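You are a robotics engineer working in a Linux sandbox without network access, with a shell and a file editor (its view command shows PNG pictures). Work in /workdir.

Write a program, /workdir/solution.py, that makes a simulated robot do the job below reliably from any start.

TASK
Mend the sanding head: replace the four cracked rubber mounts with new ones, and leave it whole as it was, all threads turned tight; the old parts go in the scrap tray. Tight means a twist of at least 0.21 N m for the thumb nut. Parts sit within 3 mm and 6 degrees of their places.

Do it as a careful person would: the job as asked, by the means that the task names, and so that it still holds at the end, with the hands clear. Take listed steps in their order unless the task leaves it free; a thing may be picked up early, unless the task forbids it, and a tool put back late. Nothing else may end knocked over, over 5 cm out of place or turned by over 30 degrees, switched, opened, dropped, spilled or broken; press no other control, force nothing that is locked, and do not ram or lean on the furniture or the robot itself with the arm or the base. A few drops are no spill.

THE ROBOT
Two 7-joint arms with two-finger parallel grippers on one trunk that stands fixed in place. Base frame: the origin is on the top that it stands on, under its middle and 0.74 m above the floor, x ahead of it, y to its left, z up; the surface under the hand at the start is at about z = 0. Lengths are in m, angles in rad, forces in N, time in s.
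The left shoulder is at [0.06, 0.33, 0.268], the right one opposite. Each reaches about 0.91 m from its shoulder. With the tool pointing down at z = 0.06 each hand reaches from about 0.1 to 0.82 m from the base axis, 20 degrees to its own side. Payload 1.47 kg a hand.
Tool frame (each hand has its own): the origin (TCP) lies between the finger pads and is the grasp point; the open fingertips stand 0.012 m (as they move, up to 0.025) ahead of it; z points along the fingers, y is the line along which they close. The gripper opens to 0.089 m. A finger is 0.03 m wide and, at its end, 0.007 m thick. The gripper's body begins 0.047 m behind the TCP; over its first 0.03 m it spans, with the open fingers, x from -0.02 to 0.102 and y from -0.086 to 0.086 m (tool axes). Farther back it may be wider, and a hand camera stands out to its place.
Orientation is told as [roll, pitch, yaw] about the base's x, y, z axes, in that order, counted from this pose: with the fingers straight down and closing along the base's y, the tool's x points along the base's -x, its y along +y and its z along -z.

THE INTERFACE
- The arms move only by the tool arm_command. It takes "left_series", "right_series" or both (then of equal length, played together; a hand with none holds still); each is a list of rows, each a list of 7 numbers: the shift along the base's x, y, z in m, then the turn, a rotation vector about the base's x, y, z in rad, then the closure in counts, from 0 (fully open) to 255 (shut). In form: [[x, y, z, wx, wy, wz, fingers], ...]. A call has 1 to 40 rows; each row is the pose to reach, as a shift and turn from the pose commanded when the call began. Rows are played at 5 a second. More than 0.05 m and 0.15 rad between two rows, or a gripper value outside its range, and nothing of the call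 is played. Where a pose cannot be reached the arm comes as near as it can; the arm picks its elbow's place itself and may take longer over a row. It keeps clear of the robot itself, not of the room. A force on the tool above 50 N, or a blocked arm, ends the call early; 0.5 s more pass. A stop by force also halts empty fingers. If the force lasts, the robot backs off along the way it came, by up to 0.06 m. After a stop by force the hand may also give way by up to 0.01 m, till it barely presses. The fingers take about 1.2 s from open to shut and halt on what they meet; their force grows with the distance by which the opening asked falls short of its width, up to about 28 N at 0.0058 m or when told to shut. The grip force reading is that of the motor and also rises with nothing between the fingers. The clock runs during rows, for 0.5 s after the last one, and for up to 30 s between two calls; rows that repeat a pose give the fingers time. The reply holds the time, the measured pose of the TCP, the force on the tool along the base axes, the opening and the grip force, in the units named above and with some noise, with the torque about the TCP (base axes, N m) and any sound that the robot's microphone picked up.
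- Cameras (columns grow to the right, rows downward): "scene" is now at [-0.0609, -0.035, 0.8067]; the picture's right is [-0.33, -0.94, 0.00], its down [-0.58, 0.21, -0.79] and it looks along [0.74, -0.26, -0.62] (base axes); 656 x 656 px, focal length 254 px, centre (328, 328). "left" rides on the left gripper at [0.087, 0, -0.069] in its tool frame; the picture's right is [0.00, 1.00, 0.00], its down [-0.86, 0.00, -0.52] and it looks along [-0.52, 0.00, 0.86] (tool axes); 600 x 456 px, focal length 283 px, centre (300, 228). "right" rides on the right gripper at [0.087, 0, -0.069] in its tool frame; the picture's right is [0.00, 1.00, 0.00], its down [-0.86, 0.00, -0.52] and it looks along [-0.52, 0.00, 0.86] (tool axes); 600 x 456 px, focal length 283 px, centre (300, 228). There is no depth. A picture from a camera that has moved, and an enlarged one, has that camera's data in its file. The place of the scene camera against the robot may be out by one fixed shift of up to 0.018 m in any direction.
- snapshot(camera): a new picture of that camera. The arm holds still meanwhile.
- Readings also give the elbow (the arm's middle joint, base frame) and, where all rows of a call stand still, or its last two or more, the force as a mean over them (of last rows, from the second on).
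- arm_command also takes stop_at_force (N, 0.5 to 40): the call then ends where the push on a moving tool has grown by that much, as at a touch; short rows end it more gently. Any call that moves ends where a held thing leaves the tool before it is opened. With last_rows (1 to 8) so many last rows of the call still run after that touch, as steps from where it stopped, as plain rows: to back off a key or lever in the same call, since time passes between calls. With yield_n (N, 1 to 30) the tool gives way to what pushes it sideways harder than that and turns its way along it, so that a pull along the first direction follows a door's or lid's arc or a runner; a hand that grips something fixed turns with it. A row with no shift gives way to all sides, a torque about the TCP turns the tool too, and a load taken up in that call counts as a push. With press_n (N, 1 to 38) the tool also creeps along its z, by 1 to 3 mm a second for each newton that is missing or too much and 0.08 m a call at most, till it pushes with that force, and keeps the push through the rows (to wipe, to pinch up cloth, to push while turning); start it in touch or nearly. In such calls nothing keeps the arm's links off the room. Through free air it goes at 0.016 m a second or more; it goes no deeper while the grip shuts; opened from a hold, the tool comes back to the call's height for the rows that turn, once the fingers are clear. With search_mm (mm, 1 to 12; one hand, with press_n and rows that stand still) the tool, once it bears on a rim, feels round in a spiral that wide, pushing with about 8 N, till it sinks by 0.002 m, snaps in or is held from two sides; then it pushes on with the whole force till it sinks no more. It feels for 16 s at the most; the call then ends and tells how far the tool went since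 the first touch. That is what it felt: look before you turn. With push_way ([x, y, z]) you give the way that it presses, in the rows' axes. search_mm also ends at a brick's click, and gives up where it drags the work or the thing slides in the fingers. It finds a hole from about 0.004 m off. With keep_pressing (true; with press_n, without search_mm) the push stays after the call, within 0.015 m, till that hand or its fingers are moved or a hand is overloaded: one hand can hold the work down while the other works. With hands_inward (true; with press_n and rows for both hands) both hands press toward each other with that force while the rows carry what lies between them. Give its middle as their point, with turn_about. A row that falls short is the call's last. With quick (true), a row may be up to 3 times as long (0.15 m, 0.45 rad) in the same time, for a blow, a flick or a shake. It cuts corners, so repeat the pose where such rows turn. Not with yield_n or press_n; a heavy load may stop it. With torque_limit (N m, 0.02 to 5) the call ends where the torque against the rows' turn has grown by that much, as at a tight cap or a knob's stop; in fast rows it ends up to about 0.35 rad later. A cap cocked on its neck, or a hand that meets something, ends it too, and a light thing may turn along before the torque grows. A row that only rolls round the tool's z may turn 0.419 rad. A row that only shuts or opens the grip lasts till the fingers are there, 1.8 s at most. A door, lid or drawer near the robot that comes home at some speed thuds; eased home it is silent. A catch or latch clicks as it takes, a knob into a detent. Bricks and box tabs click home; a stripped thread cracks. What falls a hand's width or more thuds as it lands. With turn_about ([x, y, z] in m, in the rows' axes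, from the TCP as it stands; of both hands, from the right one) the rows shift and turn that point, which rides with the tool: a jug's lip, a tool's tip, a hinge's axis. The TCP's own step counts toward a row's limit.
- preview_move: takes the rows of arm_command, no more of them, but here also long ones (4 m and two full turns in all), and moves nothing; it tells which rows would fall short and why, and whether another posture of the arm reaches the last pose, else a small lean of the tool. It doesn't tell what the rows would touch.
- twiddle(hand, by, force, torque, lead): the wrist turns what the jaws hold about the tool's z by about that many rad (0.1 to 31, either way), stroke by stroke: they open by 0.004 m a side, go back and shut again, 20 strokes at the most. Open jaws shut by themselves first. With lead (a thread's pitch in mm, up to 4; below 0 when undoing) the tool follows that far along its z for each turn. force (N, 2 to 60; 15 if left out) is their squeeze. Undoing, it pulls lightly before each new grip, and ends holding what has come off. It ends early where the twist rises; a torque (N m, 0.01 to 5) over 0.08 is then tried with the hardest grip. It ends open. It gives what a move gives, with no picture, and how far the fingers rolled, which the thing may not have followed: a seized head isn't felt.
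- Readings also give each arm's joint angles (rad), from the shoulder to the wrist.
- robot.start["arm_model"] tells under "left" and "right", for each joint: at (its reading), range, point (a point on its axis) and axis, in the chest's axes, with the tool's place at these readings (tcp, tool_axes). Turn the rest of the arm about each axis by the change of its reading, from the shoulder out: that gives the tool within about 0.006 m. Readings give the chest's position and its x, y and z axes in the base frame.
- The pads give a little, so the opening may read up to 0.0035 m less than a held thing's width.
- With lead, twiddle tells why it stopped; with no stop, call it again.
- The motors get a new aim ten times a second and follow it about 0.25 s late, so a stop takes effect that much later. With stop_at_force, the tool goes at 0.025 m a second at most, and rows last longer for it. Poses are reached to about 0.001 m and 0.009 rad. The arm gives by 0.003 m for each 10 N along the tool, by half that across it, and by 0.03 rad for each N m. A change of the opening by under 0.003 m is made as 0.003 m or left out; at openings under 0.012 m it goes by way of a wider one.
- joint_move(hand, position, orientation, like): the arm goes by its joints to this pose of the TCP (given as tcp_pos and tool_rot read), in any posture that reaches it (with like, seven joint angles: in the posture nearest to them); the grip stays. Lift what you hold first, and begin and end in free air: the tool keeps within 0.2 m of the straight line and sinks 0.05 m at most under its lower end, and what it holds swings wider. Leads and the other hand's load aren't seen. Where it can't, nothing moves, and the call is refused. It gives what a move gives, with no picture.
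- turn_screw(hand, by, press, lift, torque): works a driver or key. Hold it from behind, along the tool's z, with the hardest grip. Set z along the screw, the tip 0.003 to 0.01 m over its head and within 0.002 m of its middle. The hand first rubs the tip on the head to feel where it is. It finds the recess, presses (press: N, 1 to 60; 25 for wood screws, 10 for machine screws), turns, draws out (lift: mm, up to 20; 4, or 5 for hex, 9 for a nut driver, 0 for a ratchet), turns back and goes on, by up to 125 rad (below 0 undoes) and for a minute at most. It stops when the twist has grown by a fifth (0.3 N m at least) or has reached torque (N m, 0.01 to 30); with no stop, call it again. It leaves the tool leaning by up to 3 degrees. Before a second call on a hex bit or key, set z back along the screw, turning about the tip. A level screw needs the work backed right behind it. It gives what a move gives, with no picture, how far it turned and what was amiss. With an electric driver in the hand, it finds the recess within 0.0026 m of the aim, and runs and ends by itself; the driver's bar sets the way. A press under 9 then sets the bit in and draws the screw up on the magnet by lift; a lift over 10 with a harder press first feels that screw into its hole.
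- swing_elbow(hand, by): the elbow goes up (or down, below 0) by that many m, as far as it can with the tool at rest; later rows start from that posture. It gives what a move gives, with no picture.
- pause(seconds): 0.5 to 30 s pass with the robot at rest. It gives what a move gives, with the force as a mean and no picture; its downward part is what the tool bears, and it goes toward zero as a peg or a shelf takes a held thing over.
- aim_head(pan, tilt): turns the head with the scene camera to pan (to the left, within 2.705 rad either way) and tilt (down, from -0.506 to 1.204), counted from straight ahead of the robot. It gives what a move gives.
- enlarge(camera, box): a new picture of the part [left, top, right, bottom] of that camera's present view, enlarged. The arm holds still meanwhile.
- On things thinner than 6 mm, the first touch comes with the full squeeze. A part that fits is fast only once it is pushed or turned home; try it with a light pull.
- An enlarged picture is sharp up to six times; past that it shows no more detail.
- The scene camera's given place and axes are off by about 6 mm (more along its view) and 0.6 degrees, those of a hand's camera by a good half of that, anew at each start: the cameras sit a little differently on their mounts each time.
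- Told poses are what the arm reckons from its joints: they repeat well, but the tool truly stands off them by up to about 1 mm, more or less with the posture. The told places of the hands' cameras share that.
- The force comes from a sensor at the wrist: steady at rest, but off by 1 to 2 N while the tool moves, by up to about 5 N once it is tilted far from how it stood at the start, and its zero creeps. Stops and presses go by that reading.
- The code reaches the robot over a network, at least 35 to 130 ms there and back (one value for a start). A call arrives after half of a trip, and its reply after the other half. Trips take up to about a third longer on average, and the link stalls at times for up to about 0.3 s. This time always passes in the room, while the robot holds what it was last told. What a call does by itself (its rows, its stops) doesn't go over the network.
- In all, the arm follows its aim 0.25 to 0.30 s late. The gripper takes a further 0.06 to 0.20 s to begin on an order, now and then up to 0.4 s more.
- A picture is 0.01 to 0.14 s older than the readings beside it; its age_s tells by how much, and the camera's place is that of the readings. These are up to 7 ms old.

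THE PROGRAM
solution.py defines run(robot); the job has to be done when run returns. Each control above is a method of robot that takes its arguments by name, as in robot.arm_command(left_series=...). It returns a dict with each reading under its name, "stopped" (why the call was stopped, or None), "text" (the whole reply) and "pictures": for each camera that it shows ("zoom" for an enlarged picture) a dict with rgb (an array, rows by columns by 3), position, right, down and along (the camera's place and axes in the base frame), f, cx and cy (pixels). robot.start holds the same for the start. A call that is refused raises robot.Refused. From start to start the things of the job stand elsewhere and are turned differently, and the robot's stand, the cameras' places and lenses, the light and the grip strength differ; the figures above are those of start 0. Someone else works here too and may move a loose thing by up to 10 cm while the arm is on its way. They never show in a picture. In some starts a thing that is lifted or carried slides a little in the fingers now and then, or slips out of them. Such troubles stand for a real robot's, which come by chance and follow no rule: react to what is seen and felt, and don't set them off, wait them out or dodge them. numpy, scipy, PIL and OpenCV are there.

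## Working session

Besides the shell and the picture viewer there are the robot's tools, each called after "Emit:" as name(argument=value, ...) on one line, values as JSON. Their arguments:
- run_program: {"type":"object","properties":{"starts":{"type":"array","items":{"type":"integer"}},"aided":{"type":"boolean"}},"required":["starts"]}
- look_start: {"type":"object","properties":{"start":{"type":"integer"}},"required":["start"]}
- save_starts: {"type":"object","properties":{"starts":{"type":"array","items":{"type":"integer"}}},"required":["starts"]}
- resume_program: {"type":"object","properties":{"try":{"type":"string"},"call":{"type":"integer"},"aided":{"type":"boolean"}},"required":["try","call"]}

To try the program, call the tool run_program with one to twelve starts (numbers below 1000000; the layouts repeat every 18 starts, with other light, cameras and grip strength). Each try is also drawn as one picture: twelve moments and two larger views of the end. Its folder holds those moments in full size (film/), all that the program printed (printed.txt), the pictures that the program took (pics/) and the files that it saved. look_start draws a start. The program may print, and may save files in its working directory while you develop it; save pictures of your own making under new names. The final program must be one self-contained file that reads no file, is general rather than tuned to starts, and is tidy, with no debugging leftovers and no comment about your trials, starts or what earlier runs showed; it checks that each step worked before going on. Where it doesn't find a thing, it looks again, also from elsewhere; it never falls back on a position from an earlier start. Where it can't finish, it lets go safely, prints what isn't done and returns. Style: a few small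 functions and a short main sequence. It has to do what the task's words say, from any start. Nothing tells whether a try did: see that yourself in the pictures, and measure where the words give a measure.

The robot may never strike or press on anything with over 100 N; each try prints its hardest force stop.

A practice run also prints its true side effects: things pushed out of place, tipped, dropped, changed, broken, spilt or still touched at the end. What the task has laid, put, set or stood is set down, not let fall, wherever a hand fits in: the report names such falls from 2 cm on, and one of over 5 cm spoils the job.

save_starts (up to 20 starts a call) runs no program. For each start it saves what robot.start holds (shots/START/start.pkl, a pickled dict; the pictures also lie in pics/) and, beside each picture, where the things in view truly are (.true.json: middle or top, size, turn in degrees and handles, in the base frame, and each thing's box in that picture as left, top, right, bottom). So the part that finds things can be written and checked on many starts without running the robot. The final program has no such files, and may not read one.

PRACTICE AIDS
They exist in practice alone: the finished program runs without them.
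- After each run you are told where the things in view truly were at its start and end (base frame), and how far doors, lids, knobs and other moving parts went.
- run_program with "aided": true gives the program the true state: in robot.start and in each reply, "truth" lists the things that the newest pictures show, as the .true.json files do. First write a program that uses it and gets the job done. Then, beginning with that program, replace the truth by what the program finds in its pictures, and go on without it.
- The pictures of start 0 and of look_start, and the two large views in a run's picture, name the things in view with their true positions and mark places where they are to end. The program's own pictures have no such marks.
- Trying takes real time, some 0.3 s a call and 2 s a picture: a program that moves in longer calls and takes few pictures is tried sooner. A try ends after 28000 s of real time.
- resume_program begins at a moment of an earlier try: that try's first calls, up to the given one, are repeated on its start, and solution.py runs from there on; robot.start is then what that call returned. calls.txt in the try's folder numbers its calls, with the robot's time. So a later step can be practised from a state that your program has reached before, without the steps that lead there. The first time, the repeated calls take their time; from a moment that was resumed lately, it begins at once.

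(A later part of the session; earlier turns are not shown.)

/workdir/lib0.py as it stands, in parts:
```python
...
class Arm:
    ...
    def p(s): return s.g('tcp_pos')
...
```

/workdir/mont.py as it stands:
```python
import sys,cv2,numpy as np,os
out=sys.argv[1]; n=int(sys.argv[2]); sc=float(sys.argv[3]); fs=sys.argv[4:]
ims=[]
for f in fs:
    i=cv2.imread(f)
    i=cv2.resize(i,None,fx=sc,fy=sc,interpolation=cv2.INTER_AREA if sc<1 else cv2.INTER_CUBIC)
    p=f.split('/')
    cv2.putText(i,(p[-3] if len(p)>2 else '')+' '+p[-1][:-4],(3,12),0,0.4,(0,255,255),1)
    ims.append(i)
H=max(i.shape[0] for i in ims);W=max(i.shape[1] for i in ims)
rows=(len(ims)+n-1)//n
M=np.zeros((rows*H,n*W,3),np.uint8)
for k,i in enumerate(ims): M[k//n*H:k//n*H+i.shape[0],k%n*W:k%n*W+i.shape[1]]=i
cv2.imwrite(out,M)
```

Emit:
run_program(starts=[0,1,2,3,4,5,6,7,8], aided=true)

```text
start 0: the program ran to its end; ended at 20 s after 16 calls; force stops 0; side effects: none; picture: runs/008_start0/film.png
truly, at the start (base frame, m): new rubber mount middle [0.39, -0.343, 0.028], turned -35.0 degrees; new rubber mount middle [0.416, -0.307, 0.028], turned -35.0 degrees; new rubber mount middle [0.442, -0.27, 0.028], turned -35.0 degrees; new rubber mount middle [0.469, -0.233, 0.028], turned -35.0 degrees; pad plate middle [0.506, -0.414, 0.109], turned -45.0 degrees; sanding pad middle [0.506, -0.414, 0.124], turned -45.0 degrees; cracked rubber mount middle [0.449, -0.383, 0.092], turned -45.0 degrees; cracked rubber mount middle [0.474, -0.357, 0.092], turned -45.0 degrees; cracked rubber mount middle [0.537, -0.47, 0.092], turned -45.0 degrees; scrap tray top [0.667, -0.493, 0.004], turned 127.0 degrees; spares block middle [0.413, -0.277, 0.008], turned -35.0 degrees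; leaflet middle [0.743, -0.223, 0.133], turned -38.0 degrees; scrap tray middle [0.667, -0.493, 0.015], turned 127.0 degrees
truly, at the end (base frame, m): new rubber mount middle [0.39, -0.343, 0.028], turned -35.0 degrees; new rubber mount middle [0.416, -0.307, 0.028], turned -35.0 degrees; new rubber mount middle [0.442, -0.27, 0.028], turned -35.0 degrees; new rubber mount middle [0.469, -0.233, 0.028], turned -35.0 degrees; pad plate middle [0.506, -0.414, 0.109], turned -45.0 degrees; sanding pad middle [0.506, -0.414, 0.124], turned -45.0 degrees; cracked rubber mount middle [0.474, -0.357, 0.092], turned -45.0 degrees; cracked rubber mount middle [0.537, -0.47, 0.092], turned -45.0 degrees; scrap tray top [0.667, -0.493, 0.004], turned 127.0 degrees; spares block middle [0.413, -0.277, 0.008], turned -35.0 degrees; scrap tray middle [0.667, -0.493, 0.015], turned 127.0 degrees; leaflet middle [0.743, -0.223, 0.133], turned -38.0 degrees; walnut panel middle [0.696, -0.682, 0.047], turned -45.0 degrees; walnut panel middle [0.803, -0.576, 0.047], turned -45.0 degrees; panel rack middle [0.75, -0.629, 0.012], turned -45.0 degrees; cross bar middle [0.659, -0.734, 0.015], turned -45.0 degrees
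           t=1.8 p=[ 0.4705 -0.4491  0.3599] rot=[0.    0.005 0.785] F=[ 0.1 -0.1  0.3] T=[ 0.02  0.01 -0.01] w=0.0888 gf=0.0 []
[-0.841 -0.192  0.497  1.84   0.087  1.473  1.997]
           t=4.8 p=[ 0.4704 -0.4495  0.3296] rot=[ 0.001 -0.002  2.356] F=[0.1 0.3 0.3] T=[-0.05  0.02  0.  ] w=0.0888 gf=0.0 []
[-0.661 -0.185  0.342  1.936  0.061  1.384  0.447]
           t=6.2 p=[ 0.386  -0.464   0.2501] rot=[0.    0.    2.353] F=[0.2 0.1 0.2] T=[-0.02  0.04  0.  ] w=0.0888 gf=0.1 []
[-0.721 -0.431  0.29   2.377  0.129  1.185  0.283]
           t=9.3 p=[ 0.5064 -0.4143  0.2002] rot=[0.003 0.    0.787] F=[0.4 0.1 0.1] T=[-0.02  0.05  0.  ] w=0.0888 gf=0.0 []
[-0.827 -0.023  0.637  2.145  0.019  1.019  2.152]
           t=12.3 p=[ 0.5055 -0.4134  0.1995] rot=[ 0.005 -0.002  2.36 ] F=[0.  0.2 0. ] T=[-0.02  0.    0.  ] w=0.0888 gf=0.1 []
[-0.757 -0.024  0.571  2.149  0.012  1.018  0.588]
           t=15.3 p=[ 0.506  -0.4142  0.2005] rot=[ 0.002 -0.002 -2.356] F=[-0.1  0.   0.1] T=[ 0.   -0.01 -0.01] w=0.0888 gf=0.0 []
[-0.695 -0.024  0.504  2.149  0.012  1.016 -0.981]
           t=18.4 p=[ 0.5058 -0.4141  0.2702] rot=[-0.003  0.     2.351] F=[ 0.2 -0.1  0.2] T=[ 0.01  0.03 -0.01] w=0.0888 gf=0.0 []
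[-0.703 -0.089  0.496  2.007  0.049  1.213  0.565]
           t=20.2 p=[ 0.5068 -0.4133  0.1699] rot=[-0.002 -0.003  1.572] F=[-0.1 -0.2  0.4] T=[ 0.02 -0.02  0.  ] w=0.0888 gf=0.1 []
[-0.691  0.019  0.508  2.196 -0.009  0.927  1.389]

start 1: the program ran to its end; ended at 24 s after 16 calls; force stops 0; side effects: none; picture: runs/008_start1/film.png
truly, at the start (base frame, m): new rubber mount middle [0.467, 0.289, 0.028], turned 52.0 degrees; new rubber mount middle [0.432, 0.317, 0.028], turned 52.0 degrees; new rubber mount middle [0.396, 0.345, 0.028], turned 52.0 degrees; new rubber mount middle [0.361, 0.372, 0.028], turned 52.0 degrees; pad plate middle [0.484, 0.435, 0.109], turned 45.0 degrees; sanding pad middle [0.484, 0.435, 0.124], turned 45.0 degrees; cracked rubber mount middle [0.453, 0.378, 0.092], turned 45.0 degrees; cracked rubber mount middle [0.428, 0.404, 0.092], turned 45.0 degrees; cracked rubber mount middle [0.515, 0.492, 0.092], turned 45.0 degrees; scrap tray top [0.656, 0.525, 0.004], turned 38.0 degrees; leaflet middle [0.371, 0.578, 0.133], turned 46.0 degrees; leaflet middle [-0.006, 0.459, 0.811], turned 45.0 degrees
truly, at the end (base frame, m): new rubber mount middle [0.467, 0.289, 0.028], turned 52.0 degrees; new rubber mount middle [0.432, 0.317, 0.028], turned 52.0 degrees; new rubber mount middle [0.396, 0.345, 0.028], turned 52.0 degrees; new rubber mount middle [0.361, 0.372, 0.028], turned 52.0 degrees; pad plate middle [0.484, 0.435, 0.109], turned 45.0 degrees; sanding pad middle [0.484, 0.435, 0.124], turned 45.0 degrees; cracked rubber mount middle [0.453, 0.378, 0.092], turned 45.0 degrees; cracked rubber mount middle [0.428, 0.404, 0.092], turned 45.0 degrees; cracked rubber mount middle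 [0.541, 0.466, 0.092], turned 45.0 degrees; scrap tray top [0.656, 0.525, 0.004], turned 38.0 degrees; leaflet middle [0.371, 0.578, 0.133], turned 46.0 degrees; spares block middle [0.401, 0.315, 0.008], turned 52.0 degrees; scrap tray middle [0.656, 0.525, 0.015], turned 38.0 degrees; walnut panel middle [0.682, 0.697, 0.047], turned 45.0 degrees; walnut panel middle [0.753, 0.626, 0.047], turned 45.0 degrees; walnut panel middle [0.647, 0.732, 0.047], turned 45.0 degrees
           t=4.9 p=[0.3573 0.4902 0.3631] rot=[-0.003  0.002 -2.197] F=[ 0.3 -0.1  0.4] T=[ 0.02  0.03 -0.01] w=0.0889 gf=0.0 ['the left forearm leant on something, up to 34 N', 'stops so far: 1', 'stopped in row 18 (left hand): the arm was blocked; the commanded pose is now the measured one']
[-1.225 -0.567  0.522  2.089  0.267  1.555  0.166]
           t=6.8 p=[0.5195 0.3995 0.3303] rot=[-0.002  0.004 -2.355] F=[-0.2  0.3  0.2] T=[-0.05 -0.02 -0.01] w=0.0889 gf=0.1 ['stops so far: 1']
[-1.223 -0.103  1.023  1.805  0.086  1.389  0.569]
           t=8.8 p=[0.5338 0.3157 0.2497] rot=[-0.003  0.002 -2.36 ] F=[-0.2 -0.2  0.1] T=[ 0.02 -0.03 -0.01] w=0.0889 gf=0.1 ['stops so far: 1']
[-1.112  0.005  1.147  1.976 -0.009  1.166  0.819]
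           t=12.7 p=[0.4838 0.4344 0.2002] rot=[-0.002  0.002  2.358] F=[ 0.   0.1 -0.1] T=[-0.02 -0.01 -0.01] w=0.0889 gf=0.0 ['stops so far: 1']
[-1.112 -0.122  0.846  2.213  0.108  1.009 -1.11 ]
           t=15.8 p=[0.4836 0.4347 0.1997] rot=[-0.002  0.002 -2.356] F=[ 0.2  0.  -0.2] T=[-0.02  0.01 -0.01] w=0.0889 gf=0.0 ['stops so far: 1']
[-1.25  -0.143  0.977  2.211  0.136  1.012  0.436]
           t=18.8 p=[0.4844 0.4347 0.2003] rot=[-0.001  0.002 -0.786] F=[-0.3 -0.1  0.3] T=[ 0.01 -0.06 -0.01] w=0.0889 gf=0.1 ['stops so far: 1']
[-1.534 -0.241  1.23   2.201  0.264  1.038  1.908]
           t=21.9 p=[0.4838 0.435  0.2697] rot=[ 0.     0.003 -2.356] F=[-0.1  0.3 -0.1] T=[-0.05 -0.03  0.  ] w=0.0889 gf=0.1 ['stops so far: 1']
[-1.206 -0.223  0.888  2.066  0.183  1.222  0.393]
           t=23.8 p=[0.4843 0.4347 0.1704] rot=[ 0.    -0.002 -3.14 ] F=[ 0.2 -0.2  0.3] T=[ 0.02  0.01 -0.01] w=0.0889 gf=0.1 ['stops so far: 1']
[-1.1   -0.054  0.85   2.257  0.051  0.925 -0.279]

start 2: the program ran to its end; ended at 17 s after 16 calls; force stops 0; side effects: none; picture: runs/008_start2/film.png
truly, at the start (base frame, m): new rubber mount middle [0.54, 0.275, 0.028], turned 61.0 degrees; new rubber mount middle [0.501, 0.297, 0.028], turned 61.0 degrees; new rubber mount middle [0.462, 0.319, 0.028], turned 61.0 degrees; new rubber mount middle [0.422, 0.341, 0.028], turned 61.0 degrees; pad plate middle [0.484, 0.435, 0.109], turned 45.0 degrees; sanding pad middle [0.484, 0.435, 0.124], turned 45.0 degrees; cracked rubber mount middle [0.453, 0.378, 0.092], turned 45.0 degrees; cracked rubber mount middle [0.428, 0.404, 0.092], turned 45.0 degrees; scrap tray top [0.588, 0.559, 0.004], turned -82.0 degrees; leaflet middle [-0.006, 0.459, 0.811],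 turned 45.0 degrees
truly, at the end (base frame, m): new rubber mount middle [0.54, 0.275, 0.028], turned 61.0 degrees; new rubber mount middle [0.501, 0.297, 0.028], turned 61.0 degrees; new rubber mount middle [0.462, 0.319, 0.028], turned 61.0 degrees; new rubber mount middle [0.422, 0.341, 0.028], turned 61.0 degrees; pad plate middle [0.484, 0.435, 0.109], turned 45.0 degrees; sanding pad middle [0.484, 0.435, 0.124], turned 45.0 degrees; cracked rubber mount middle [0.453, 0.378, 0.092], turned 45.0 degrees; cracked rubber mount middle [0.428, 0.404, 0.092], turned 45.0 degrees; scrap tray top [0.588, 0.559, 0.004], turned -82.0 degrees; spares block middle [0.472, 0.291, 0.008], turned 61.0 degrees; scrap tray middle [0.588, 0.559, 0.015], turned -82.0 degrees; leaflet middle [0.287, 0.706, 0.133], turned 38.0 degrees; walnut panel middle [0.718, 0.661, 0.047], turned 45.0 degrees; walnut panel middle [0.682, 0.697, 0.047], turned 45.0 degrees; walnut panel middle [0.753, 0.626, 0.047], turned 45.0 degrees; walnut panel middle [0.647, 0.732, 0.047], turned 45.0 degrees
t forearm leant on something, up to 42 N', 'hardest press of base, trunk or arm so far: 39 N', 'stops so far: 1', 'stopped in row 4 (left hand): the arm was blocked (forearm on something outside); the commanded pose is now th']
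[-0.878 -0.822  0.346  2.079  0.255  1.845  2.335]
           t=2.2 p=[0.2958 0.3687 0.4221] rot=[ 0.018  0.003 -0.272] F=[-0.2  0.1  0.4] T=[-0.02 -0.03  0.01] w=0.0888 gf=0.1 ['the left forearm leant on something, up to 51 N', 'hardest press of base, trunk or arm so far: 48 N', 'stops so far: 2', 'stopped in row 2 (left hand): the arm was blocked (forearm on something outside); the commanded pose is now th']
[-0.867 -0.824  0.351  2.079  0.25   1.834  2.314]
           t=4.0 p=[0.3017 0.3655 0.4206] rot=[ 0.033  0.    -0.337] F=[-0.1 -0.1  0.3] T=[ 0.02 -0.02  0.  ] w=0.0888 gf=0.0 ['the left forearm leant on something, up to 44 N', 'hardest press of base, trunk or arm so far: 48 N', 'stops so far: 3', 'stopped in row 2 (left hand): the arm was blocked; the commanded pose is now the measured one']
[-0.967 -0.857  0.407  2.079  0.297  1.836  2.201]
           t=6.5 p=[0.3289 0.3715 0.3899] rot=[ 0.045  0.014 -0.88 ] F=[-0.2 -0.4  0.4] T=[ 0.05 -0.02  0.  ] w=0.0888 gf=0.1 ['the left forearm leant on something, up to 56 N', 'hardest press of base, trunk or arm so far: 48 N', 'stops so far: 4', 'stopped in row 6 (left hand): the arm was blocked (forearm on something outside); the commanded pose is now th']
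[-0.918 -0.817  0.44   2.161  0.3    1.696  1.709]
           t=9.3 p=[0.4843 0.4352 0.2002] rot=[ 0.045  0.011 -2.356] F=[-0.3 -0.3  0.4] T=[ 0.03 -0.03  0.  ] w=0.0888 gf=0.0 ['hardest press of base, trunk or arm so far: 48 N', 'stops so far: 4']
[-0.682 -0.108  0.414  2.243  0.094  0.969  0.463]
           t=12.4 p=[0.4837 0.4342 0.2002] rot=[ 0.049  0.011 -0.783] F=[-0.1  0.2  0.5] T=[-0.04 -0.01  0.  ] w=0.0888 gf=0.0 ['hardest press of base, trunk or arm so far: 48 N', 'stops so far: 4']
[-0.744 -0.119  0.504  2.25   0.028  0.962  2.101]
           t=15.4 p=[0.4838 0.4359 0.2695] rot=[ 0.049  0.019 -2.36 ] F=[-0.2  0.  -0.2] T=[ 0.01 -0.03  0.  ] w=0.0888 gf=0.0 ['hardest press of base, trunk or arm so far: 48 N', 'stops so far: 4']
[-0.663 -0.178  0.375  2.108  0.11   1.162  0.447]
           t=17.3 p=[0.4839 0.435  0.1702] rot=[ 0.047  0.012 -3.14 ] F=[0.3 0.1 0.3] T=[-0.01  0.05  0.01] w=0.0888 gf=0.1 ['hardest press of base, trunk or arm so far: 48 N', 'stops so far: 4']
[-0.597 -0.04   0.33   2.258  0.079  0.923 -0.312]

start 3: the program ran to its end; ended at 23 s after 16 calls; force stops 0; side effects: none; picture: runs/008_start3/film.png
truly, at the start (base frame, m): new rubber mount middle [0.46, 0.228, 0.028], turned 34.0 degrees; new rubber mount middle [0.435, 0.265, 0.028], turned 34.0 degrees; new rubber mount middle [0.409, 0.303, 0.028], turned 34.0 degrees; new rubber mount middle [0.384, 0.34, 0.028], turned 34.0 degrees; pad plate middle [0.484, 0.435, 0.109], turned 45.0 degrees; sanding pad middle [0.484, 0.435, 0.124], turned 45.0 degrees; cracked rubber mount middle [0.453, 0.378, 0.092], turned 45.0 degrees; cracked rubber mount middle [0.428, 0.404, 0.092], turned 45.0 degrees; scrap tray top [0.6, 0.567, 0.004], turned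 54.0 degrees; leaflet middle [0.301, 0.653, 0.133], turned 38.0 degrees; spares block middle [0.405, 0.273, 0.008], turned 34.0 degrees; leaflet middle [-0.006, 0.459, 0.811], turned 45.0 degrees
truly, at the end (base frame, m): new rubber mount middle [0.46, 0.228, 0.028], turned 34.0 degrees; new rubber mount middle [0.435, 0.265, 0.028], turned 34.0 degrees; new rubber mount middle [0.409, 0.303, 0.028], turned 34.0 degrees; new rubber mount middle [0.384, 0.34, 0.028], turned 34.0 degrees; pad plate middle [0.484, 0.435, 0.109], turned 45.0 degrees; sanding pad middle [0.484, 0.435, 0.124], turned 45.0 degrees; cracked rubber mount middle [0.453, 0.378, 0.092], turned 45.0 degrees; cracked rubber mount middle [0.428, 0.404, 0.092], turned 45.0 degrees; cracked rubber mount middle [0.541, 0.466, 0.092], turned 45.0 degrees; scrap tray top [0.6, 0.567, 0.004], turned 54.0 degrees; scrap tray middle [0.6, 0.567, 0.015], turned 54.0 degrees; spares block middle [0.405, 0.273, 0.008], turned 34.0 degrees; leaflet middle [0.301, 0.653, 0.133], turned 38.0 degrees; walnut panel middle [0.718, 0.661, 0.047], turned 45.0 degrees; walnut panel middle [0.682, 0.697, 0.047], turned 45.0 degrees; walnut panel middle [0.753, 0.626, 0.047], turned 45.0 degrees
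           t=2.8 p=[0.314  0.3818 0.3955] rot=[-0.002  0.005 -0.77 ] F=[-0.4  0.3  0. ] T=[-0.04 -0.06  0.  ] w=0.0888 gf=0.1 ['the left forearm leant on something, up to 38 N', 'hardest press of base, trunk or arm so far: 36 N', 'stops so far: 1', 'stopped in row 8 (left hand): the arm was blocked (forearm on something outside); the commanded pose is now th']
[-0.984 -0.813  0.424  2.135  0.304  1.766  1.749]
           t=4.5 p=[0.3688 0.386  0.3784] rot=[-0.009  0.009 -1.192] F=[ 0.1  0.1 -0.3] T=[ 0.    0.01 -0.01] w=0.0888 gf=0.1 ['the left forearm leant on something, up to 15 N', 'hardest press of base, trunk or arm so far: 36 N', 'stops so far: 2', 'stopped in row 5 (left hand): the arm was blocked (forearm on something outside); the commanded pose is now th']
[-0.888 -0.621  0.475  2.086  0.26   1.63   1.47 ]
           t=7.8 p=[0.5325 0.3156 0.2499] rot=[-0.008  0.012 -2.349] F=[-0.2  0.  -0.2] T=[ 0.01 -0.02  0.  ] w=0.0888 gf=0.2 ['the left forearm leant on something, up to 14 N', 'hardest press of base, trunk or arm so far: 36 N', 'stops so far: 2']
[-0.674 -0.007  0.709  1.983 -0.012  1.161  0.833]
           t=11.8 p=[0.4847 0.4343 0.2002] rot=[-0.003  0.007  2.353] F=[-0.1  0.2 -0.1] T=[-0.02 -0.02  0.  ] w=0.0888 gf=0.0 ['hardest press of base, trunk or arm so far: 36 N', 'stops so far: 2']
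[-0.7   -0.089  0.447  2.217  0.051  1.    -1.07 ]
           t=15.0 p=[0.4839 0.4353 0.2002] rot=[-0.004  0.007 -2.355] F=[-0.2  0.1  0.1] T=[-0.01 -0.04  0.  ] w=0.0888 gf=0.0 ['hardest press of base, trunk or arm so far: 36 N', 'stops so far: 2']
[-0.862 -0.098  0.607  2.215  0.058  1.004  0.499]
           t=18.1 p=[0.484  0.4349 0.2   ] rot=[-0.004  0.009 -0.789] F=[ 0.1  0.2 -0.4] T=[-0.01  0.02  0.  ] w=0.0888 gf=0.1 ['hardest press of base, trunk or arm so far: 36 N', 'stops so far: 2']
[-0.897 -0.091  0.642  2.204  0.058  1.018  2.066]
           t=21.3 p=[0.484  0.4343 0.2698] rot=[-0.004  0.009 -2.353] F=[ 0.1  0.2 -0.1] T=[-0.02  0.02  0.  ] w=0.0888 gf=0.1 ['hardest press of base, trunk or arm so far: 36 N', 'stops so far: 2']
[-0.834 -0.166  0.559  2.072  0.086  1.204  0.476]
           t=23.2 p=[0.4844 0.4358 0.1706] rot=[-0.005  0.009  3.134] F=[-0.2  0.4  0.2] T=[-0.05 -0.03  0.  ] w=0.0888 gf=0.1 ['hardest press of base, trunk or arm so far: 36 N', 'stops so far: 2']
[-0.759 -0.049  0.511  2.265  0.026  0.909 -0.271]

start 4: the program ran to its end; ended at 22 s after 16 calls; force stops 0; side effects: none; picture: runs/008_start4/film.png
truly, at the start (base frame, m): new rubber mount middle [0.307, -0.389, 0.028], turned -47.0 degrees; new rubber mount middle [0.339, -0.359, 0.028], turned -47.0 degrees; new rubber mount middle [0.372, -0.328, 0.028], turned -47.0 degrees; pad plate middle [0.506, -0.414, 0.109], turned -45.0 degrees; sanding pad middle [0.506, -0.414, 0.124], turned -45.0 degrees; scrap tray top [0.61, -0.56, 0.004], turned -40.0 degrees; leaflet middle [0.757, -0.207, 0.133], turned -49.0 degrees; spares block middle [0.309, -0.359, 0.008], turned -47.0 degrees; scrap tray middle [0.61, -0.56, 0.015], turned -40.0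 degrees
truly, at the end (base frame, m): new rubber mount middle [0.274, -0.42, 0.028], turned -47.0 degrees; new rubber mount middle [0.307, -0.389, 0.028], turned -47.0 degrees; new rubber mount middle [0.339, -0.359, 0.028], turned -47.0 degrees; new rubber mount middle [0.372, -0.328, 0.028], turned -47.0 degrees; pad plate middle [0.506, -0.414, 0.109], turned -45.0 degrees; sanding pad middle [0.506, -0.414, 0.124], turned -45.0 degrees; cracked rubber mount middle [0.449, -0.383, 0.092], turned -45.0 degrees; cracked rubber mount middle [0.537, -0.47, 0.092], turned -45.0 degrees; scrap tray top [0.61, -0.56, 0.004], turned -40.0 degrees; scrap tray middle [0.61, -0.56, 0.015], turned -40.0 degrees; spares block middle [0.309, -0.359, 0.008], turned -47.0 degrees; leaflet middle [0.757, -0.207, 0.133], turned -49.0 degrees; walnut panel middle [0.732, -0.647, 0.047], turned -45.0 degrees; walnut panel middle [0.696, -0.682, 0.047], turned -45.0 degrees; panel rack middle [0.75, -0.629, 0.012], turned -45.0 degrees; cross bar middle [0.659, -0.734, 0.015], turned -45.0 degrees
           t=1.9 p=[ 0.4708 -0.4498  0.3599] rot=[0.    0.002 0.784] F=[ 0.1 -0.2  0.2] T=[ 0.02 -0.01  0.  ] w=0.0888 gf=0.1 []
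[-0.84  -0.192  0.494  1.843  0.089  1.47   1.997]
           t=5.2 p=[ 0.4709 -0.4491  0.3294] rot=[0.   0.   2.36] F=[-0.1  0.3  0.2] T=[-0.04 -0.01  0.  ] w=0.0888 gf=0.0 []
[-0.658 -0.187  0.339  1.937  0.063  1.381  0.445]
           t=6.6 p=[ 0.3855 -0.4637  0.2501] rot=[-0.001  0.     2.358] F=[ 0.2 -0.1  0. ] T=[ 0.01  0.02 -0.01] w=0.0888 gf=0.0 []
[-0.71  -0.435  0.279  2.381  0.127  1.183  0.279]
           t=9.8 p=[ 0.5057 -0.4134  0.2002] rot=[0.002 0.002 0.779] F=[-0.2  0.  -0.1] T=[-0.01 -0.03  0.  ] w=0.0888 gf=0.2 []
[-0.82  -0.028  0.63   2.149  0.017  1.018  2.164]
           t=13.0 p=[ 0.5061 -0.4145  0.1999] rot=[0.002 0.    2.358] F=[-0.1  0.1  0.1] T=[-0.01 -0.02 -0.01] w=0.0888 gf=0.1 []
[-0.749 -0.024  0.559  2.149  0.012  1.014  0.586]
           t=16.5 p=[ 0.5061 -0.4135  0.2005] rot=[ 0.001  0.    -2.351] F=[0.4 0.3 0. ] T=[-0.04  0.05  0.  ] w=0.0888 gf=0.1 []
[-0.682 -0.026  0.494  2.15   0.014  1.012 -0.986]
           t=19.9 p=[ 0.5058 -0.414   0.27  ] rot=[-0.002  0.002  2.351] F=[-0.5  0.   0. ] T=[ 0.   -0.08 -0.01] w=0.0888 gf=0.0 []
[-0.693 -0.089  0.489  2.009  0.044  1.211  0.567]
           t=21.9 p=[ 0.5062 -0.4138  0.1693] rot=[ 0.005 -0.002  1.573] F=[ 0.   0.  -0.2] T=[ 0.01 -0.01  0.  ] w=0.0888 gf=0.1 []
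[-0.682  0.024  0.499  2.192 -0.014  0.932  1.395]

start 5: the program ran to its end; ended at 21 s after 16 calls; force stops 0; side effects: none; picture: runs/008_start5/film.png
truly, at the start (base frame, m): new rubber mount middle [0.351, -0.393, 0.028], turned -40.0 degrees; new rubber mount middle [0.38, -0.359, 0.028], turned -40.0 degrees; new rubber mount middle [0.409, -0.325, 0.028], turned -40.0 degrees; new rubber mount middle [0.438, -0.291, 0.028], turned -40.0 degrees; pad plate middle [0.506, -0.414, 0.109], turned -45.0 degrees; sanding pad middle [0.506, -0.414, 0.124], turned -45.0 degrees; cracked rubber mount middle [0.449, -0.383, 0.092], turned -45.0 degrees; cracked rubber mount middle [0.474, -0.357, 0.092], turned -45.0 degrees; scrap tray top [0.617, -0.55, 0.004], turned -52.0 degrees; spares block middle [0.379, -0.329, 0.008], turned -40.0 degrees; leaflet middle [0.529, 0.077, 0.811], turned -45.0 degrees
truly, at the end (base frame, m): new rubber mount middle [0.351, -0.393, 0.028], turned -40.0 degrees; new rubber mount middle [0.38, -0.359, 0.028], turned -40.0 degrees; new rubber mount middle [0.409, -0.325, 0.028], turned -40.0 degrees; new rubber mount middle [0.438, -0.291, 0.028], turned -40.0 degrees; pad plate middle [0.506, -0.414, 0.109], turned -45.0 degrees; sanding pad middle [0.506, -0.414, 0.124], turned -45.0 degrees; cracked rubber mount middle [0.449, -0.383, 0.092], turned -45.0 degrees; cracked rubber mount middle [0.474, -0.357, 0.092], turned -45.0 degrees; cracked rubber mount middle [0.537, -0.47, 0.092], turned -45.0 degrees; scrap tray top [0.617, -0.55, 0.004], turned -52.0 degrees; spares block middle [0.379, -0.329, 0.008], turned -40.0 degrees; scrap tray middle [0.617, -0.55, 0.015], turned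 -52.0 degrees; leaflet middle [0.705, -0.258, 0.133], turned -47.0 degrees; walnut panel middle [0.732, -0.647, 0.047], turned -45.0 degrees; walnut panel middle [0.767, -0.612, 0.047], turned -45.0 degrees; walnut panel middle [0.696, -0.682, 0.047], turned -45.0 degrees
           t=1.8 p=[ 0.4717 -0.4489  0.3605] rot=[0.002 0.002 0.787] F=[0.5 0.2 0.5] T=[-0.03  0.06  0.  ] w=0.0889 gf=0.0 []
[-0.876 -0.19   0.529  1.834  0.096  1.475  1.99 ]
           t=4.9 p=[ 0.4695 -0.4499  0.3296] rot=[ 0.005 -0.003  2.36 ] F=[0.1 0.1 0.4] T=[-0.01  0.01  0.  ] w=0.0889 gf=0.1 []
[-0.693 -0.188  0.368  1.936  0.065  1.388  0.44 ]
           t=6.2 p=[ 0.3854 -0.4631  0.2494] rot=[0.    0.002 2.354] F=[ 0.   0.3 -0.2] T=[-0.02  0.    0.  ] w=0.0889 gf=0.1 []
[-0.738 -0.438  0.305  2.382  0.138  1.182  0.274]
           t=9.3 p=[ 0.5072 -0.414   0.2009] rot=[0.002 0.003 0.784] F=[0.3 0.2 0.3] T=[-0.03  0.03  0.  ] w=0.0889 gf=0.0 []
[-0.853 -0.021  0.665  2.14   0.012  1.023  2.162]
           t=12.4 p=[ 0.5059 -0.4137  0.2004] rot=[0.003 0.002 2.358] F=[0.  0.3 0.1] T=[-0.04  0.01  0.  ] w=0.0889 gf=0.1 []
[-0.78  -0.026  0.592  2.15   0.014  1.016  0.588]
           t=15.4 p=[ 0.5052 -0.415   0.1997] rot=[ 0.004  0.001 -2.356] F=[0.5 0.1 0.1] T=[-0.02  0.07  0.  ] w=0.0889 gf=0.1 []
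[-0.712 -0.03   0.52   2.155  0.017  1.009 -0.988]
           t=18.5 p=[ 0.5061 -0.4139  0.2695] rot=[0.    0.003 2.352] F=[0.  0.  0.1] T=[ 0.02 -0.01 -0.01] w=0.0889 gf=0.0 []
[-0.721 -0.091  0.515  2.009  0.045  1.21   0.565]
           t=20.5 p=[ 0.506  -0.4142  0.1704] rot=[0.003 0.    1.569] F=[0.1 0.1 0.3] T=[0. 0. 0.] w=0.0889 gf=0.1 []
[-0.71   0.021  0.527  2.194 -0.014  0.934  1.398]

start 6: the program ran to its end; ended at 15 s after 16 calls; force stops 0; side effects: none; picture: runs/008_start6/film.png
truly, at the start (base frame, m): new rubber mount middle [0.495, 0.246, 0.028], turned 46.0 degrees; new rubber mount middle [0.463, 0.277, 0.028], turned 46.0 degrees; new rubber mount middle [0.43, 0.308, 0.028], turned 46.0 degrees; new rubber mount middle [0.398, 0.339, 0.028], turned 46.0 degrees; pad plate middle [0.484, 0.435, 0.109], turned 45.0 degrees; sanding pad middle [0.484, 0.435, 0.124], turned 45.0 degrees; cracked rubber mount middle [0.453, 0.378, 0.092], turned 45.0 degrees; scrap tray top [0.634, 0.426, 0.004], turned -22.0 degrees; spares block middle [0.433, 0.278, 0.008], turned 46.0 degrees; leaflet middle [0.327, 0.689, 0.133], turned 59.0 degrees
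truly, at the end (base frame, m): new rubber mount middle [0.495, 0.246, 0.028], turned 46.0 degrees; new rubber mount middle [0.463, 0.277, 0.028], turned 46.0 degrees; new rubber mount middle [0.43, 0.308, 0.028], turned 46.0 degrees; new rubber mount middle [0.398, 0.339, 0.028], turned 46.0 degrees; pad plate middle [0.484, 0.435, 0.109], turned 45.0 degrees; sanding pad middle [0.484, 0.435, 0.124], turned 45.0 degrees; cracked rubber mount middle [0.453, 0.378, 0.092], turned 45.0 degrees; cracked rubber mount middle [0.541, 0.466, 0.092], turned 45.0 degrees; scrap tray top [0.634, 0.426, 0.004], turned -22.0 degrees; scrap tray middle [0.634, 0.426, 0.015], turned -22.0 degrees; spares block middle [0.433, 0.278, 0.008], turned 46.0 degrees; leaflet middle [0.327, 0.689, 0.133], turned 59.0 degrees; walnut panel middle [0.682, 0.697, 0.047], turned 45.0 degrees; walnut panel middle [0.753, 0.626, 0.047], turned 45.0 degrees; walnut panel middle [0.647, 0.732, 0.047], turned 45.0 degrees; panel rack middle [0.7, 0.679, 0.012], turned 45.0 degrees
s blocked (forearm on something outside); the commanded pose is now th']
[-0.838 -0.775  0.375  2.159  0.251  1.714  1.819]
           t=3.0 p=[0.3215 0.3779 0.3889] rot=[ 0.014  0.014 -0.818] F=[ 0.1 -0.3 -0.1] T=[0.05 0.   0.01] w=0.0887 gf=0.0 ['the left forearm leant on something, up to 49 N', 'hardest press of base, trunk or arm so far: 56 N', 'stops so far: 2', 'stopped in row 2 (left hand): the arm was blocked (forearm on something outside); the commanded pose is now th']
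[-0.831 -0.775  0.379  2.159  0.248  1.705  1.805]
           t=4.7 p=[0.3282 0.3751 0.3858] rot=[ 0.026  0.017 -0.876] F=[ 0.2 -0.3  0. ] T=[0.05 0.04 0.01] w=0.0887 gf=0.0 ['the left forearm leant on something, up to 73 N', 'hardest press of base, trunk or arm so far: 66 N', 'stops so far: 3', 'stopped in row 2 (left hand): the arm was blocked (forearm on something outside); the commanded pose is now th']
[-0.932 -0.805  0.445  2.162  0.298  1.702  1.7  ]
           t=6.4 p=[0.3566 0.3826 0.3535] rot=[ 0.025  0.03  -1.438] F=[ 0.5 -0.4  0.1] T=[0.06 0.08 0.  ] w=0.0887 gf=0.1 ['the left forearm leant on something, up to 50 N', 'hardest press of base, trunk or arm so far: 66 N', 'stops so far: 4', 'stopped in row 6 (left hand): the arm was blocked (forearm on something outside); the commanded pose is now th']
[-0.773 -0.698  0.41   2.229  0.239  1.536  1.251]
           t=8.2 p=[0.3588 0.3837 0.3505] rot=[ 0.026  0.035 -1.464] F=[0.1 0.  0.1] T=[0.   0.03 0.01] w=0.0887 gf=0.1 ['the left forearm leant on something, up to 47 N', 'hardest press of base, trunk or arm so far: 66 N', 'stops so far: 5', 'stopped in row 2 (left hand): the arm was blocked (forearm on something outside); the commanded pose is now th']
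[-0.878 -0.724  0.475  2.232  0.288  1.539  1.169]
           t=10.0 p=[0.4846 0.4352 0.2005] rot=[ 0.026  0.035 -0.787] F=[ 0.5 -0.2  0.2] T=[0.01 0.06 0.  ] w=0.0887 gf=0.0 ['hardest press of base, trunk or arm so far: 66 N', 'stops so far: 5']
[-1.236 -0.143  0.981  2.211  0.091  1.007  2.047]
           t=13.1 p=[0.4839 0.4345 0.2694] rot=[ 0.025  0.031 -2.356] F=[0.2 0.  0.1] T=[0.01 0.04 0.  ] w=0.0887 gf=0.1 ['hardest press of base, trunk or arm so far: 66 N', 'stops so far: 5']
[-0.993 -0.218  0.691  2.105  0.159  1.171  0.414]
           t=14.9 p=[0.4833 0.4348 0.1703] rot=[0.026 0.03  3.141] F=[ 0.1 -0.4  0.3] T=[0.05 0.02 0.01] w=0.0887 gf=0.1 ['hardest press of base, trunk or arm so far: 66 N', 'stops so far: 5']
[-0.897 -0.07   0.634  2.285  0.094  0.894 -0.325]

start 7: the program ran to its end; ended at 23 s after 16 calls; force stops 0; side effects: none; picture: runs/008_start7/film.png
truly, at the start (base frame, m): new rubber mount middle [0.492, 0.23, 0.028], turned 48.0 degrees; new rubber mount middle [0.459, 0.26, 0.028], turned 48.0 degrees; new rubber mount middle [0.425, 0.29, 0.028], turned 48.0 degrees; new rubber mount middle [0.391, 0.32, 0.028], turned 48.0 degrees; pad plate middle [0.484, 0.435, 0.109], turned 45.0 degrees; sanding pad middle [0.484, 0.435, 0.124], turned 45.0 degrees; cracked rubber mount middle [0.453, 0.378, 0.092], turned 45.0 degrees; cracked rubber mount middle [0.428, 0.404, 0.092], turned 45.0 degrees; cracked rubber mount middle [0.515, 0.491, 0.092], turned 45.0 degrees; scrap tray top [0.554, 0.579, 0.004], turned -98.0 degrees; leaflet middle [0.273, 0.698, 0.133], turned 40.0 degrees; leaflet middle [-0.006, 0.459, 0.811], turned 45.0 degrees
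truly, at the end (base frame, m): new rubber mount middle [0.492, 0.23, 0.028], turned 48.0 degrees; new rubber mount middle [0.459, 0.26, 0.028], turned 48.0 degrees; new rubber mount middle [0.425, 0.29, 0.028], turned 48.0 degrees; new rubber mount middle [0.391, 0.32, 0.028], turned 48.0 degrees; pad plate middle [0.484, 0.435, 0.109], turned 45.0 degrees; sanding pad middle [0.484, 0.435, 0.124], turned 45.0 degrees; cracked rubber mount middle [0.453, 0.378, 0.092], turned 45.0 degrees; cracked rubber mount middle [0.428, 0.404, 0.092], turned 45.0 degrees; cracked rubber mount middle [0.541, 0.466, 0.092], turned 45.0 degrees; scrap tray top [0.554, 0.579, 0.004], turned -98.0 degrees; scrap tray middle [0.554, 0.579, 0.015], turned -98.0 degrees; spares block middle [0.428, 0.26, 0.008], turned 48.0 degrees; leaflet middle [0.273, 0.698, 0.133], turned 40.0 degrees; walnut panel middle [0.682, 0.697, 0.047], turned 45.0 degrees; walnut panel middle [0.753, 0.626, 0.047], turned 45.0 degrees; walnut panel middle [0.647, 0.732, 0.047], turned 45.0 degrees
           t=2.7 p=[0.2622 0.5449 0.365 ] rot=[-0.004  0.01  -1.183] F=[ 0.  -0.5 -0.1] T=[0.08 0.   0.  ] w=0.0889 gf=0.1 ['the left forearm leant on something, up to 42 N', 'hardest press of base, trunk or arm so far: 38 N', 'stops so far: 1', 'stopped in row 11 (left hand): the arm was blocked (forearm on something outside); the commanded pose is now t']
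[-1.29  -0.654  0.316  2.187  0.182  1.581  0.927]
           t=4.7 p=[0.2729 0.5387 0.3646] rot=[-0.004  0.014 -1.243] F=[ 0.4 -0.2  0.1] T=[0.03 0.06 0.  ] w=0.0889 gf=0.1 ['the left forearm leant on something, up to 39 N', 'hardest press of base, trunk or arm so far: 38 N', 'stops so far: 2', 'stopped in row 2 (left hand): the arm was blocked; the commanded pose is now the measured one']
[-1.382 -0.677  0.403  2.18   0.236  1.59   0.845]
           t=7.7 p=[0.5341 0.3138 0.2498] rot=[-0.005  0.014 -2.355] F=[ 0.2 -0.4  0.2] T=[0.05 0.03 0.  ] w=0.0889 gf=0.1 ['hardest press of base, trunk or arm so far: 38 N', 'stops so far: 2']
[-1.166 -0.009  1.203  1.983 -0.005  1.155  0.826]
           t=11.0 p=[0.4837 0.436  0.1998] rot=[-0.004  0.014  2.353] F=[ 0.3 -0.5  0.1] T=[0.06 0.04 0.01] w=0.0889 gf=0.1 ['hardest press of base, trunk or arm so far: 38 N', 'stops so far: 2']
[-1.063 -0.119  0.791  2.218  0.113  1.    -1.124]
           t=14.4 p=[0.4839 0.4349 0.1999] rot=[-0.002  0.014 -2.351] F=[ 0.2 -0.5 -0.1] T=[0.08 0.03 0.01] w=0.0889 gf=0.1 ['hardest press of base, trunk or arm so far: 38 N', 'stops so far: 2']
[-1.293 -0.166  1.018  2.22   0.157  1.004  0.426]
           t=17.7 p=[0.4836 0.4353 0.2002] rot=[-0.003  0.013 -0.787] F=[ 0.5 -1.1  0.2] T=[ 0.13  0.07 -0.01] w=0.0889 gf=0.0 ['hardest press of base, trunk or arm so far: 38 N', 'stops so far: 2']
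[-1.583 -0.265  1.272  2.194  0.283  1.054  1.89 ]
           t=21.0 p=[0.4839 0.4346 0.27  ] rot=[-0.001  0.018 -2.36 ] F=[-0.5 -0.6  0.5] T=[ 0.07 -0.05 -0.01] w=0.0889 gf=0.0 ['hardest press of base, trunk or arm so far: 38 N', 'stops so far: 2']
[-1.21  -0.241  0.892  2.077  0.19   1.21   0.384]
           t=23.1 p=[0.4847 0.4347 0.1703] rot=[-0.003  0.008 -3.14 ] F=[ 0.4 -0.4  0. ] T=[0.04 0.06 0.  ] w=0.0889 gf=0.2 ['hardest press of base, trunk or arm so far: 38 N', 'stops so far: 2']
[-1.101 -0.065  0.85   2.265  0.061  0.909 -0.288]

start 8: the program ran to its end; ended at 20 s after 16 calls; force stops 0; side effects: none; picture: runs/008_start8/film.png
truly, at the start (base frame, m): new rubber mount middle [0.378, -0.437, 0.028], turned -36.0 degrees; new rubber mount middle [0.404, -0.401, 0.028], turned -36.0 degrees; new rubber mount middle [0.431, -0.364, 0.028], turned -36.0 degrees; new rubber mount middle [0.457, -0.328, 0.028], turned -36.0 degrees; pad plate middle [0.541, -0.449, 0.109], turned -45.0 degrees; sanding pad middle [0.541, -0.449, 0.124], turned -45.0 degrees; cracked rubber mount middle [0.484, -0.418, 0.092], turned -45.0 degrees; cracked rubber mount middle [0.572, -0.506, 0.092], turned -45.0 degrees; scrap tray top [0.46, -0.563, 0.004], turned -124.0 degrees; spares block middle [0.401, -0.371, 0.008], turned -36.0 degrees; scrap tray middle [0.46, -0.563, 0.015], turned -124.0 degrees; leaflet middle [0.699, -0.292, 0.133], turned -48.0 degrees
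truly, at the end (base frame, m): new rubber mount middle [0.378, -0.437, 0.028], turned -36.0 degrees; new rubber mount middle [0.404, -0.401, 0.028], turned -36.0 degrees; new rubber mount middle [0.431, -0.364, 0.028], turned -36.0 degrees; new rubber mount middle [0.457, -0.328, 0.028], turned -36.0 degrees; pad plate middle [0.541, -0.449, 0.109], turned -45.0 degrees; sanding pad middle [0.541, -0.449, 0.124], turned -45.0 degrees; cracked rubber mount middle [0.484, -0.418, 0.092], turned -45.0 degrees; cracked rubber mount middle [0.572, -0.506, 0.092], turned -45.0 degrees; scrap tray top [0.46, -0.563, 0.004], turned -124.0 degrees; scrap tray middle [0.46, -0.563, 0.015], turned -124.0 degrees; spares block middle [0.401, -0.371, 0.008], turned -36.0 degrees; leaflet middle [0.699, -0.292, 0.133], turned -48.0 degrees; walnut panel middle [0.767, -0.682, 0.047], turned -45.0 degrees; walnut panel middle [0.732, -0.718, 0.047], turned -45.0 degrees; walnut panel middle [0.838, -0.612, 0.047], turned -45.0 degrees; panel rack middle [0.785, -0.665, 0.012], turned -45.0 degrees
           t=1.8 p=[ 0.5056 -0.4842  0.3598] rot=[0.    0.004 0.785] F=[ 0.   0.1 -0.1] T=[-0.01 -0.01  0.  ] w=0.0888 gf=0.1 []
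[-0.955 -0.019  0.614  1.681  0.009  1.478  2.018]
           t=4.8 p=[ 0.506  -0.4839  0.3302] rot=[ 0.003 -0.002  2.36 ] F=[-0.1  0.2  0.2] T=[-0.02  0.01  0.  ] w=0.0888 gf=0.2 []
[-0.881 -0.028  0.541  1.773  0.012  1.393  0.438]
           t=6.1 p=[ 0.4201 -0.499   0.2503] rot=[0.    0.002 2.356] F=[-0.4  0.1  0. ] T=[-0.01 -0.04  0.  ] w=0.0888 gf=0.1 []
[-0.979 -0.291  0.492  2.239  0.147  1.164  0.22 ]
           t=9.1 p=[ 0.5413 -0.4482  0.1994] rot=[0.002 0.003 0.782] F=[-0.1  0.  -0.2] T=[ 0.   -0.01  0.  ] w=0.0888 gf=0.1 []
[-0.897  0.148  0.688  1.983 -0.112  1.049  2.201]
           t=12.2 p=[ 0.5416 -0.45    0.2001] rot=[0.002 0.003 2.358] F=[-0.1  0.   0.1] T=[ 0.01 -0.02  0.  ] w=0.0888 gf=0.1 []
[-1.105  0.18   0.909  1.986 -0.168  1.049  0.663]
           t=15.2 p=[ 0.5408 -0.4482  0.2002] rot=[ 0.004  0.003 -2.353] F=[0.1 0.1 0. ] T=[-0.01  0.02  0.  ] w=0.0888 gf=0.1 []
[-1.285  0.227  1.112  1.99  -0.232  1.056 -0.859]
           t=18.3 p=[ 0.5409 -0.4494  0.2698] rot=[-0.002  0.002  2.351] F=[ 0.   0.  -0.1] T=[0. 0. 0.] w=0.0888 gf=0.1 []
[-1.105  0.094  0.895  1.85  -0.077  1.23   0.606]
           t=20.1 p=[ 0.5409 -0.4489  0.1699] rot=[0.007 0.    1.571] F=[-0.3  0.   0.1] T=[ 0.01 -0.05  0.  ] w=0.0888 gf=0.1 []
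[-1.04   0.22   0.843  2.026 -0.199  0.983  1.473]
```

```bash
cd /workdir; cat > fk.py <<'EOF'
import pickle, numpy as np
from scipy.spatial.transform import Rotation as Rot
np.set_printoptions(precision=3,suppress=True,linewidth=200)
AM=pickle.load(open('/workdir/shots/0/start.pkl','rb'))['arm_model']
def fk(side,q):
    m=AM[side]; P=np.array(m['point']+[m['tcp']]); A=np.array(m['axis']+[[0,0,1]],float)
    for i in range(7):
        R=Rot.from_rotvec(A[i]/np.linalg.norm(A[i])*(q[i]-m['at'][i]))
        P[i+1:]=P[i]+R.apply(P[i+1:]-P[i]); A[i+1:]=R.apply(A[i+1:])
    P=P+[0,0,0.268]
    corner=P[4]+A[4]*((P[3]-P[4])@A[4])
    return P,A,corner
def uvz(p,Y): return np.array([p[0]*np.cos(Y)+p[1]*np.sin(Y),-p[0]*np.sin(Y)+p[1]*np.cos(Y),p[2]])
if __name__=='__main__':
  Y=np.pi/4
  for tag,q in [('hit',[-1.225,-0.567,0.522,2.089,0.267,1.555]),('hit',[-0.878,-0.822,0.346,2.079,0.255,1.845]),('hit',[-0.984,-0.813,0.424,2.135,0.304,1.766]),('hit',[-0.888,-0.621,0.475,2.086,0.26,1.63]),('hit',[-0.773,-0.698,0.41,2.229,0.239,1.536]),('hit',[-1.29,-0.654,0.316,2.187,0.182,1.581]),
   ('start',[-1.84,-0.68,0.38,2.18,0.24,1.6]),('start',[-0.95,-0.87,0.35,2.08,0.28,1.89]),('start',[-1.08,-0.97,0.38,2.2,0.33,1.87]),
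   ('ok',[-1.223,-0.103,1.023,1.805,0.086,1.389]),('ok',[-1.112,0.005,1.147,1.976,-0.009,1.166]),('ok',[-1.112,-0.122,0.846,2.213,0.108,1.009]),('ok',[-1.534,-0.241,1.23,2.201,0.264,1.038]),('ok',[-0.663,-0.178,0.375,2.108,0.11,1.162]),('ok',[-0.597,-0.04,0.33,2.258,0.079,0.923])]:
    P,A,c=fk('left',q+[0]); print(tag,'elbow',uvz(P[3],Y),'corner',uvz(c,Y),'wrist',uvz(P[4],Y),'tcp',uvz(P[7],Y),'j4axis',uvz(A[3],Y))
EOF
python3 fk.py; python3 mont.py /tmp/a.png 3 0.8 shots/2/pics/000_scene.png runs/008_start6/film/04*.png runs/008_start6/film/11*.png
```

```text
hit elbow [0.179 0.117 0.54 ] corner [0.18  0.096 0.614] wrist [0.522 0.093 0.61 ] tcp [0.599 0.093 0.363] j4axis [0.012 0.963 0.268]
hit elbow [0.097 0.156 0.504] corner [0.073 0.141 0.576] wrist [0.395 0.069 0.668] tcp [0.469 0.054 0.422] j4axis [0.143 0.958 0.248]
hit elbow [0.104 0.134 0.504] corner [0.086 0.113 0.577] wrist [0.417 0.058 0.642] tcp [0.492 0.048 0.395] j4axis [0.097 0.949 0.299]
hit elbow [0.146 0.153 0.533] corner [0.137 0.135 0.608] wrist [0.463 0.031 0.625] tcp [0.533 0.011 0.378] j4axis [0.279 0.923 0.266]
hit elbow [0.124 0.172 0.523] corner [0.118 0.153 0.598] wrist [0.441 0.041 0.598] tcp [0.522 0.018 0.353] j4axis [0.317 0.913 0.256]
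hit elbow [0.162 0.11  0.531] corner [0.165 0.095 0.607] wrist [0.497 0.179 0.612] tcp [0.571 0.2   0.365] j4axis [-0.244  0.951  0.189]
start elbow [0.22  0.054 0.526] corner [0.231 0.039 0.602] wrist [0.482 0.271 0.613] tcp [0.54  0.323 0.367] j4axis [-0.665  0.709  0.233]
start elbow [0.089 0.142 0.495] corner [0.063 0.124 0.565] wrist [0.384 0.074 0.672] tcp [0.459 0.062 0.426] j4axis [0.064 0.963 0.262]
start elbow [0.076 0.11  0.474] corner [0.055 0.086 0.544] wrist [0.383 0.078 0.642] tcp [0.457 0.075 0.395] j4axis [-0.069  0.95   0.306]
ok elbow [0.292 0.149 0.562] corner [0.3   0.136 0.638] wrist [ 0.584 -0.045  0.577] tcp [ 0.649 -0.086  0.33 ] j4axis [0.549 0.832 0.088]
ok elbow [0.313 0.153 0.561] corner [0.334 0.131 0.632] wrist [ 0.548 -0.1    0.496] tcp [ 0.6   -0.154  0.249] j4axis [ 0.731  0.682 -0.005]
ok elbow [0.287 0.153 0.563] corner [0.32  0.128 0.628] wrist [ 0.581 -0.001  0.447] tcp [ 0.649 -0.035  0.2  ] j4axis [0.491 0.866 0.091]
ok elbow [0.271 0.119 0.557] corner [0.3   0.087 0.621] wrist [ 0.578 -0.01   0.447] tcp [ 0.65  -0.035  0.2  ] j4axis [0.443 0.868 0.225]
ok elbow [0.27  0.172 0.565] corner [0.292 0.155 0.637] wrist [0.577 0.011 0.513] tcp [ 0.65  -0.034  0.27 ] j4axis [0.471 0.879 0.065]
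ok elbow [0.31  0.167 0.563] corner [0.35  0.143 0.625] wrist [0.588 0.01  0.417] tcp [ 0.65  -0.035  0.171] j4axis [0.495 0.869 0.013]
```

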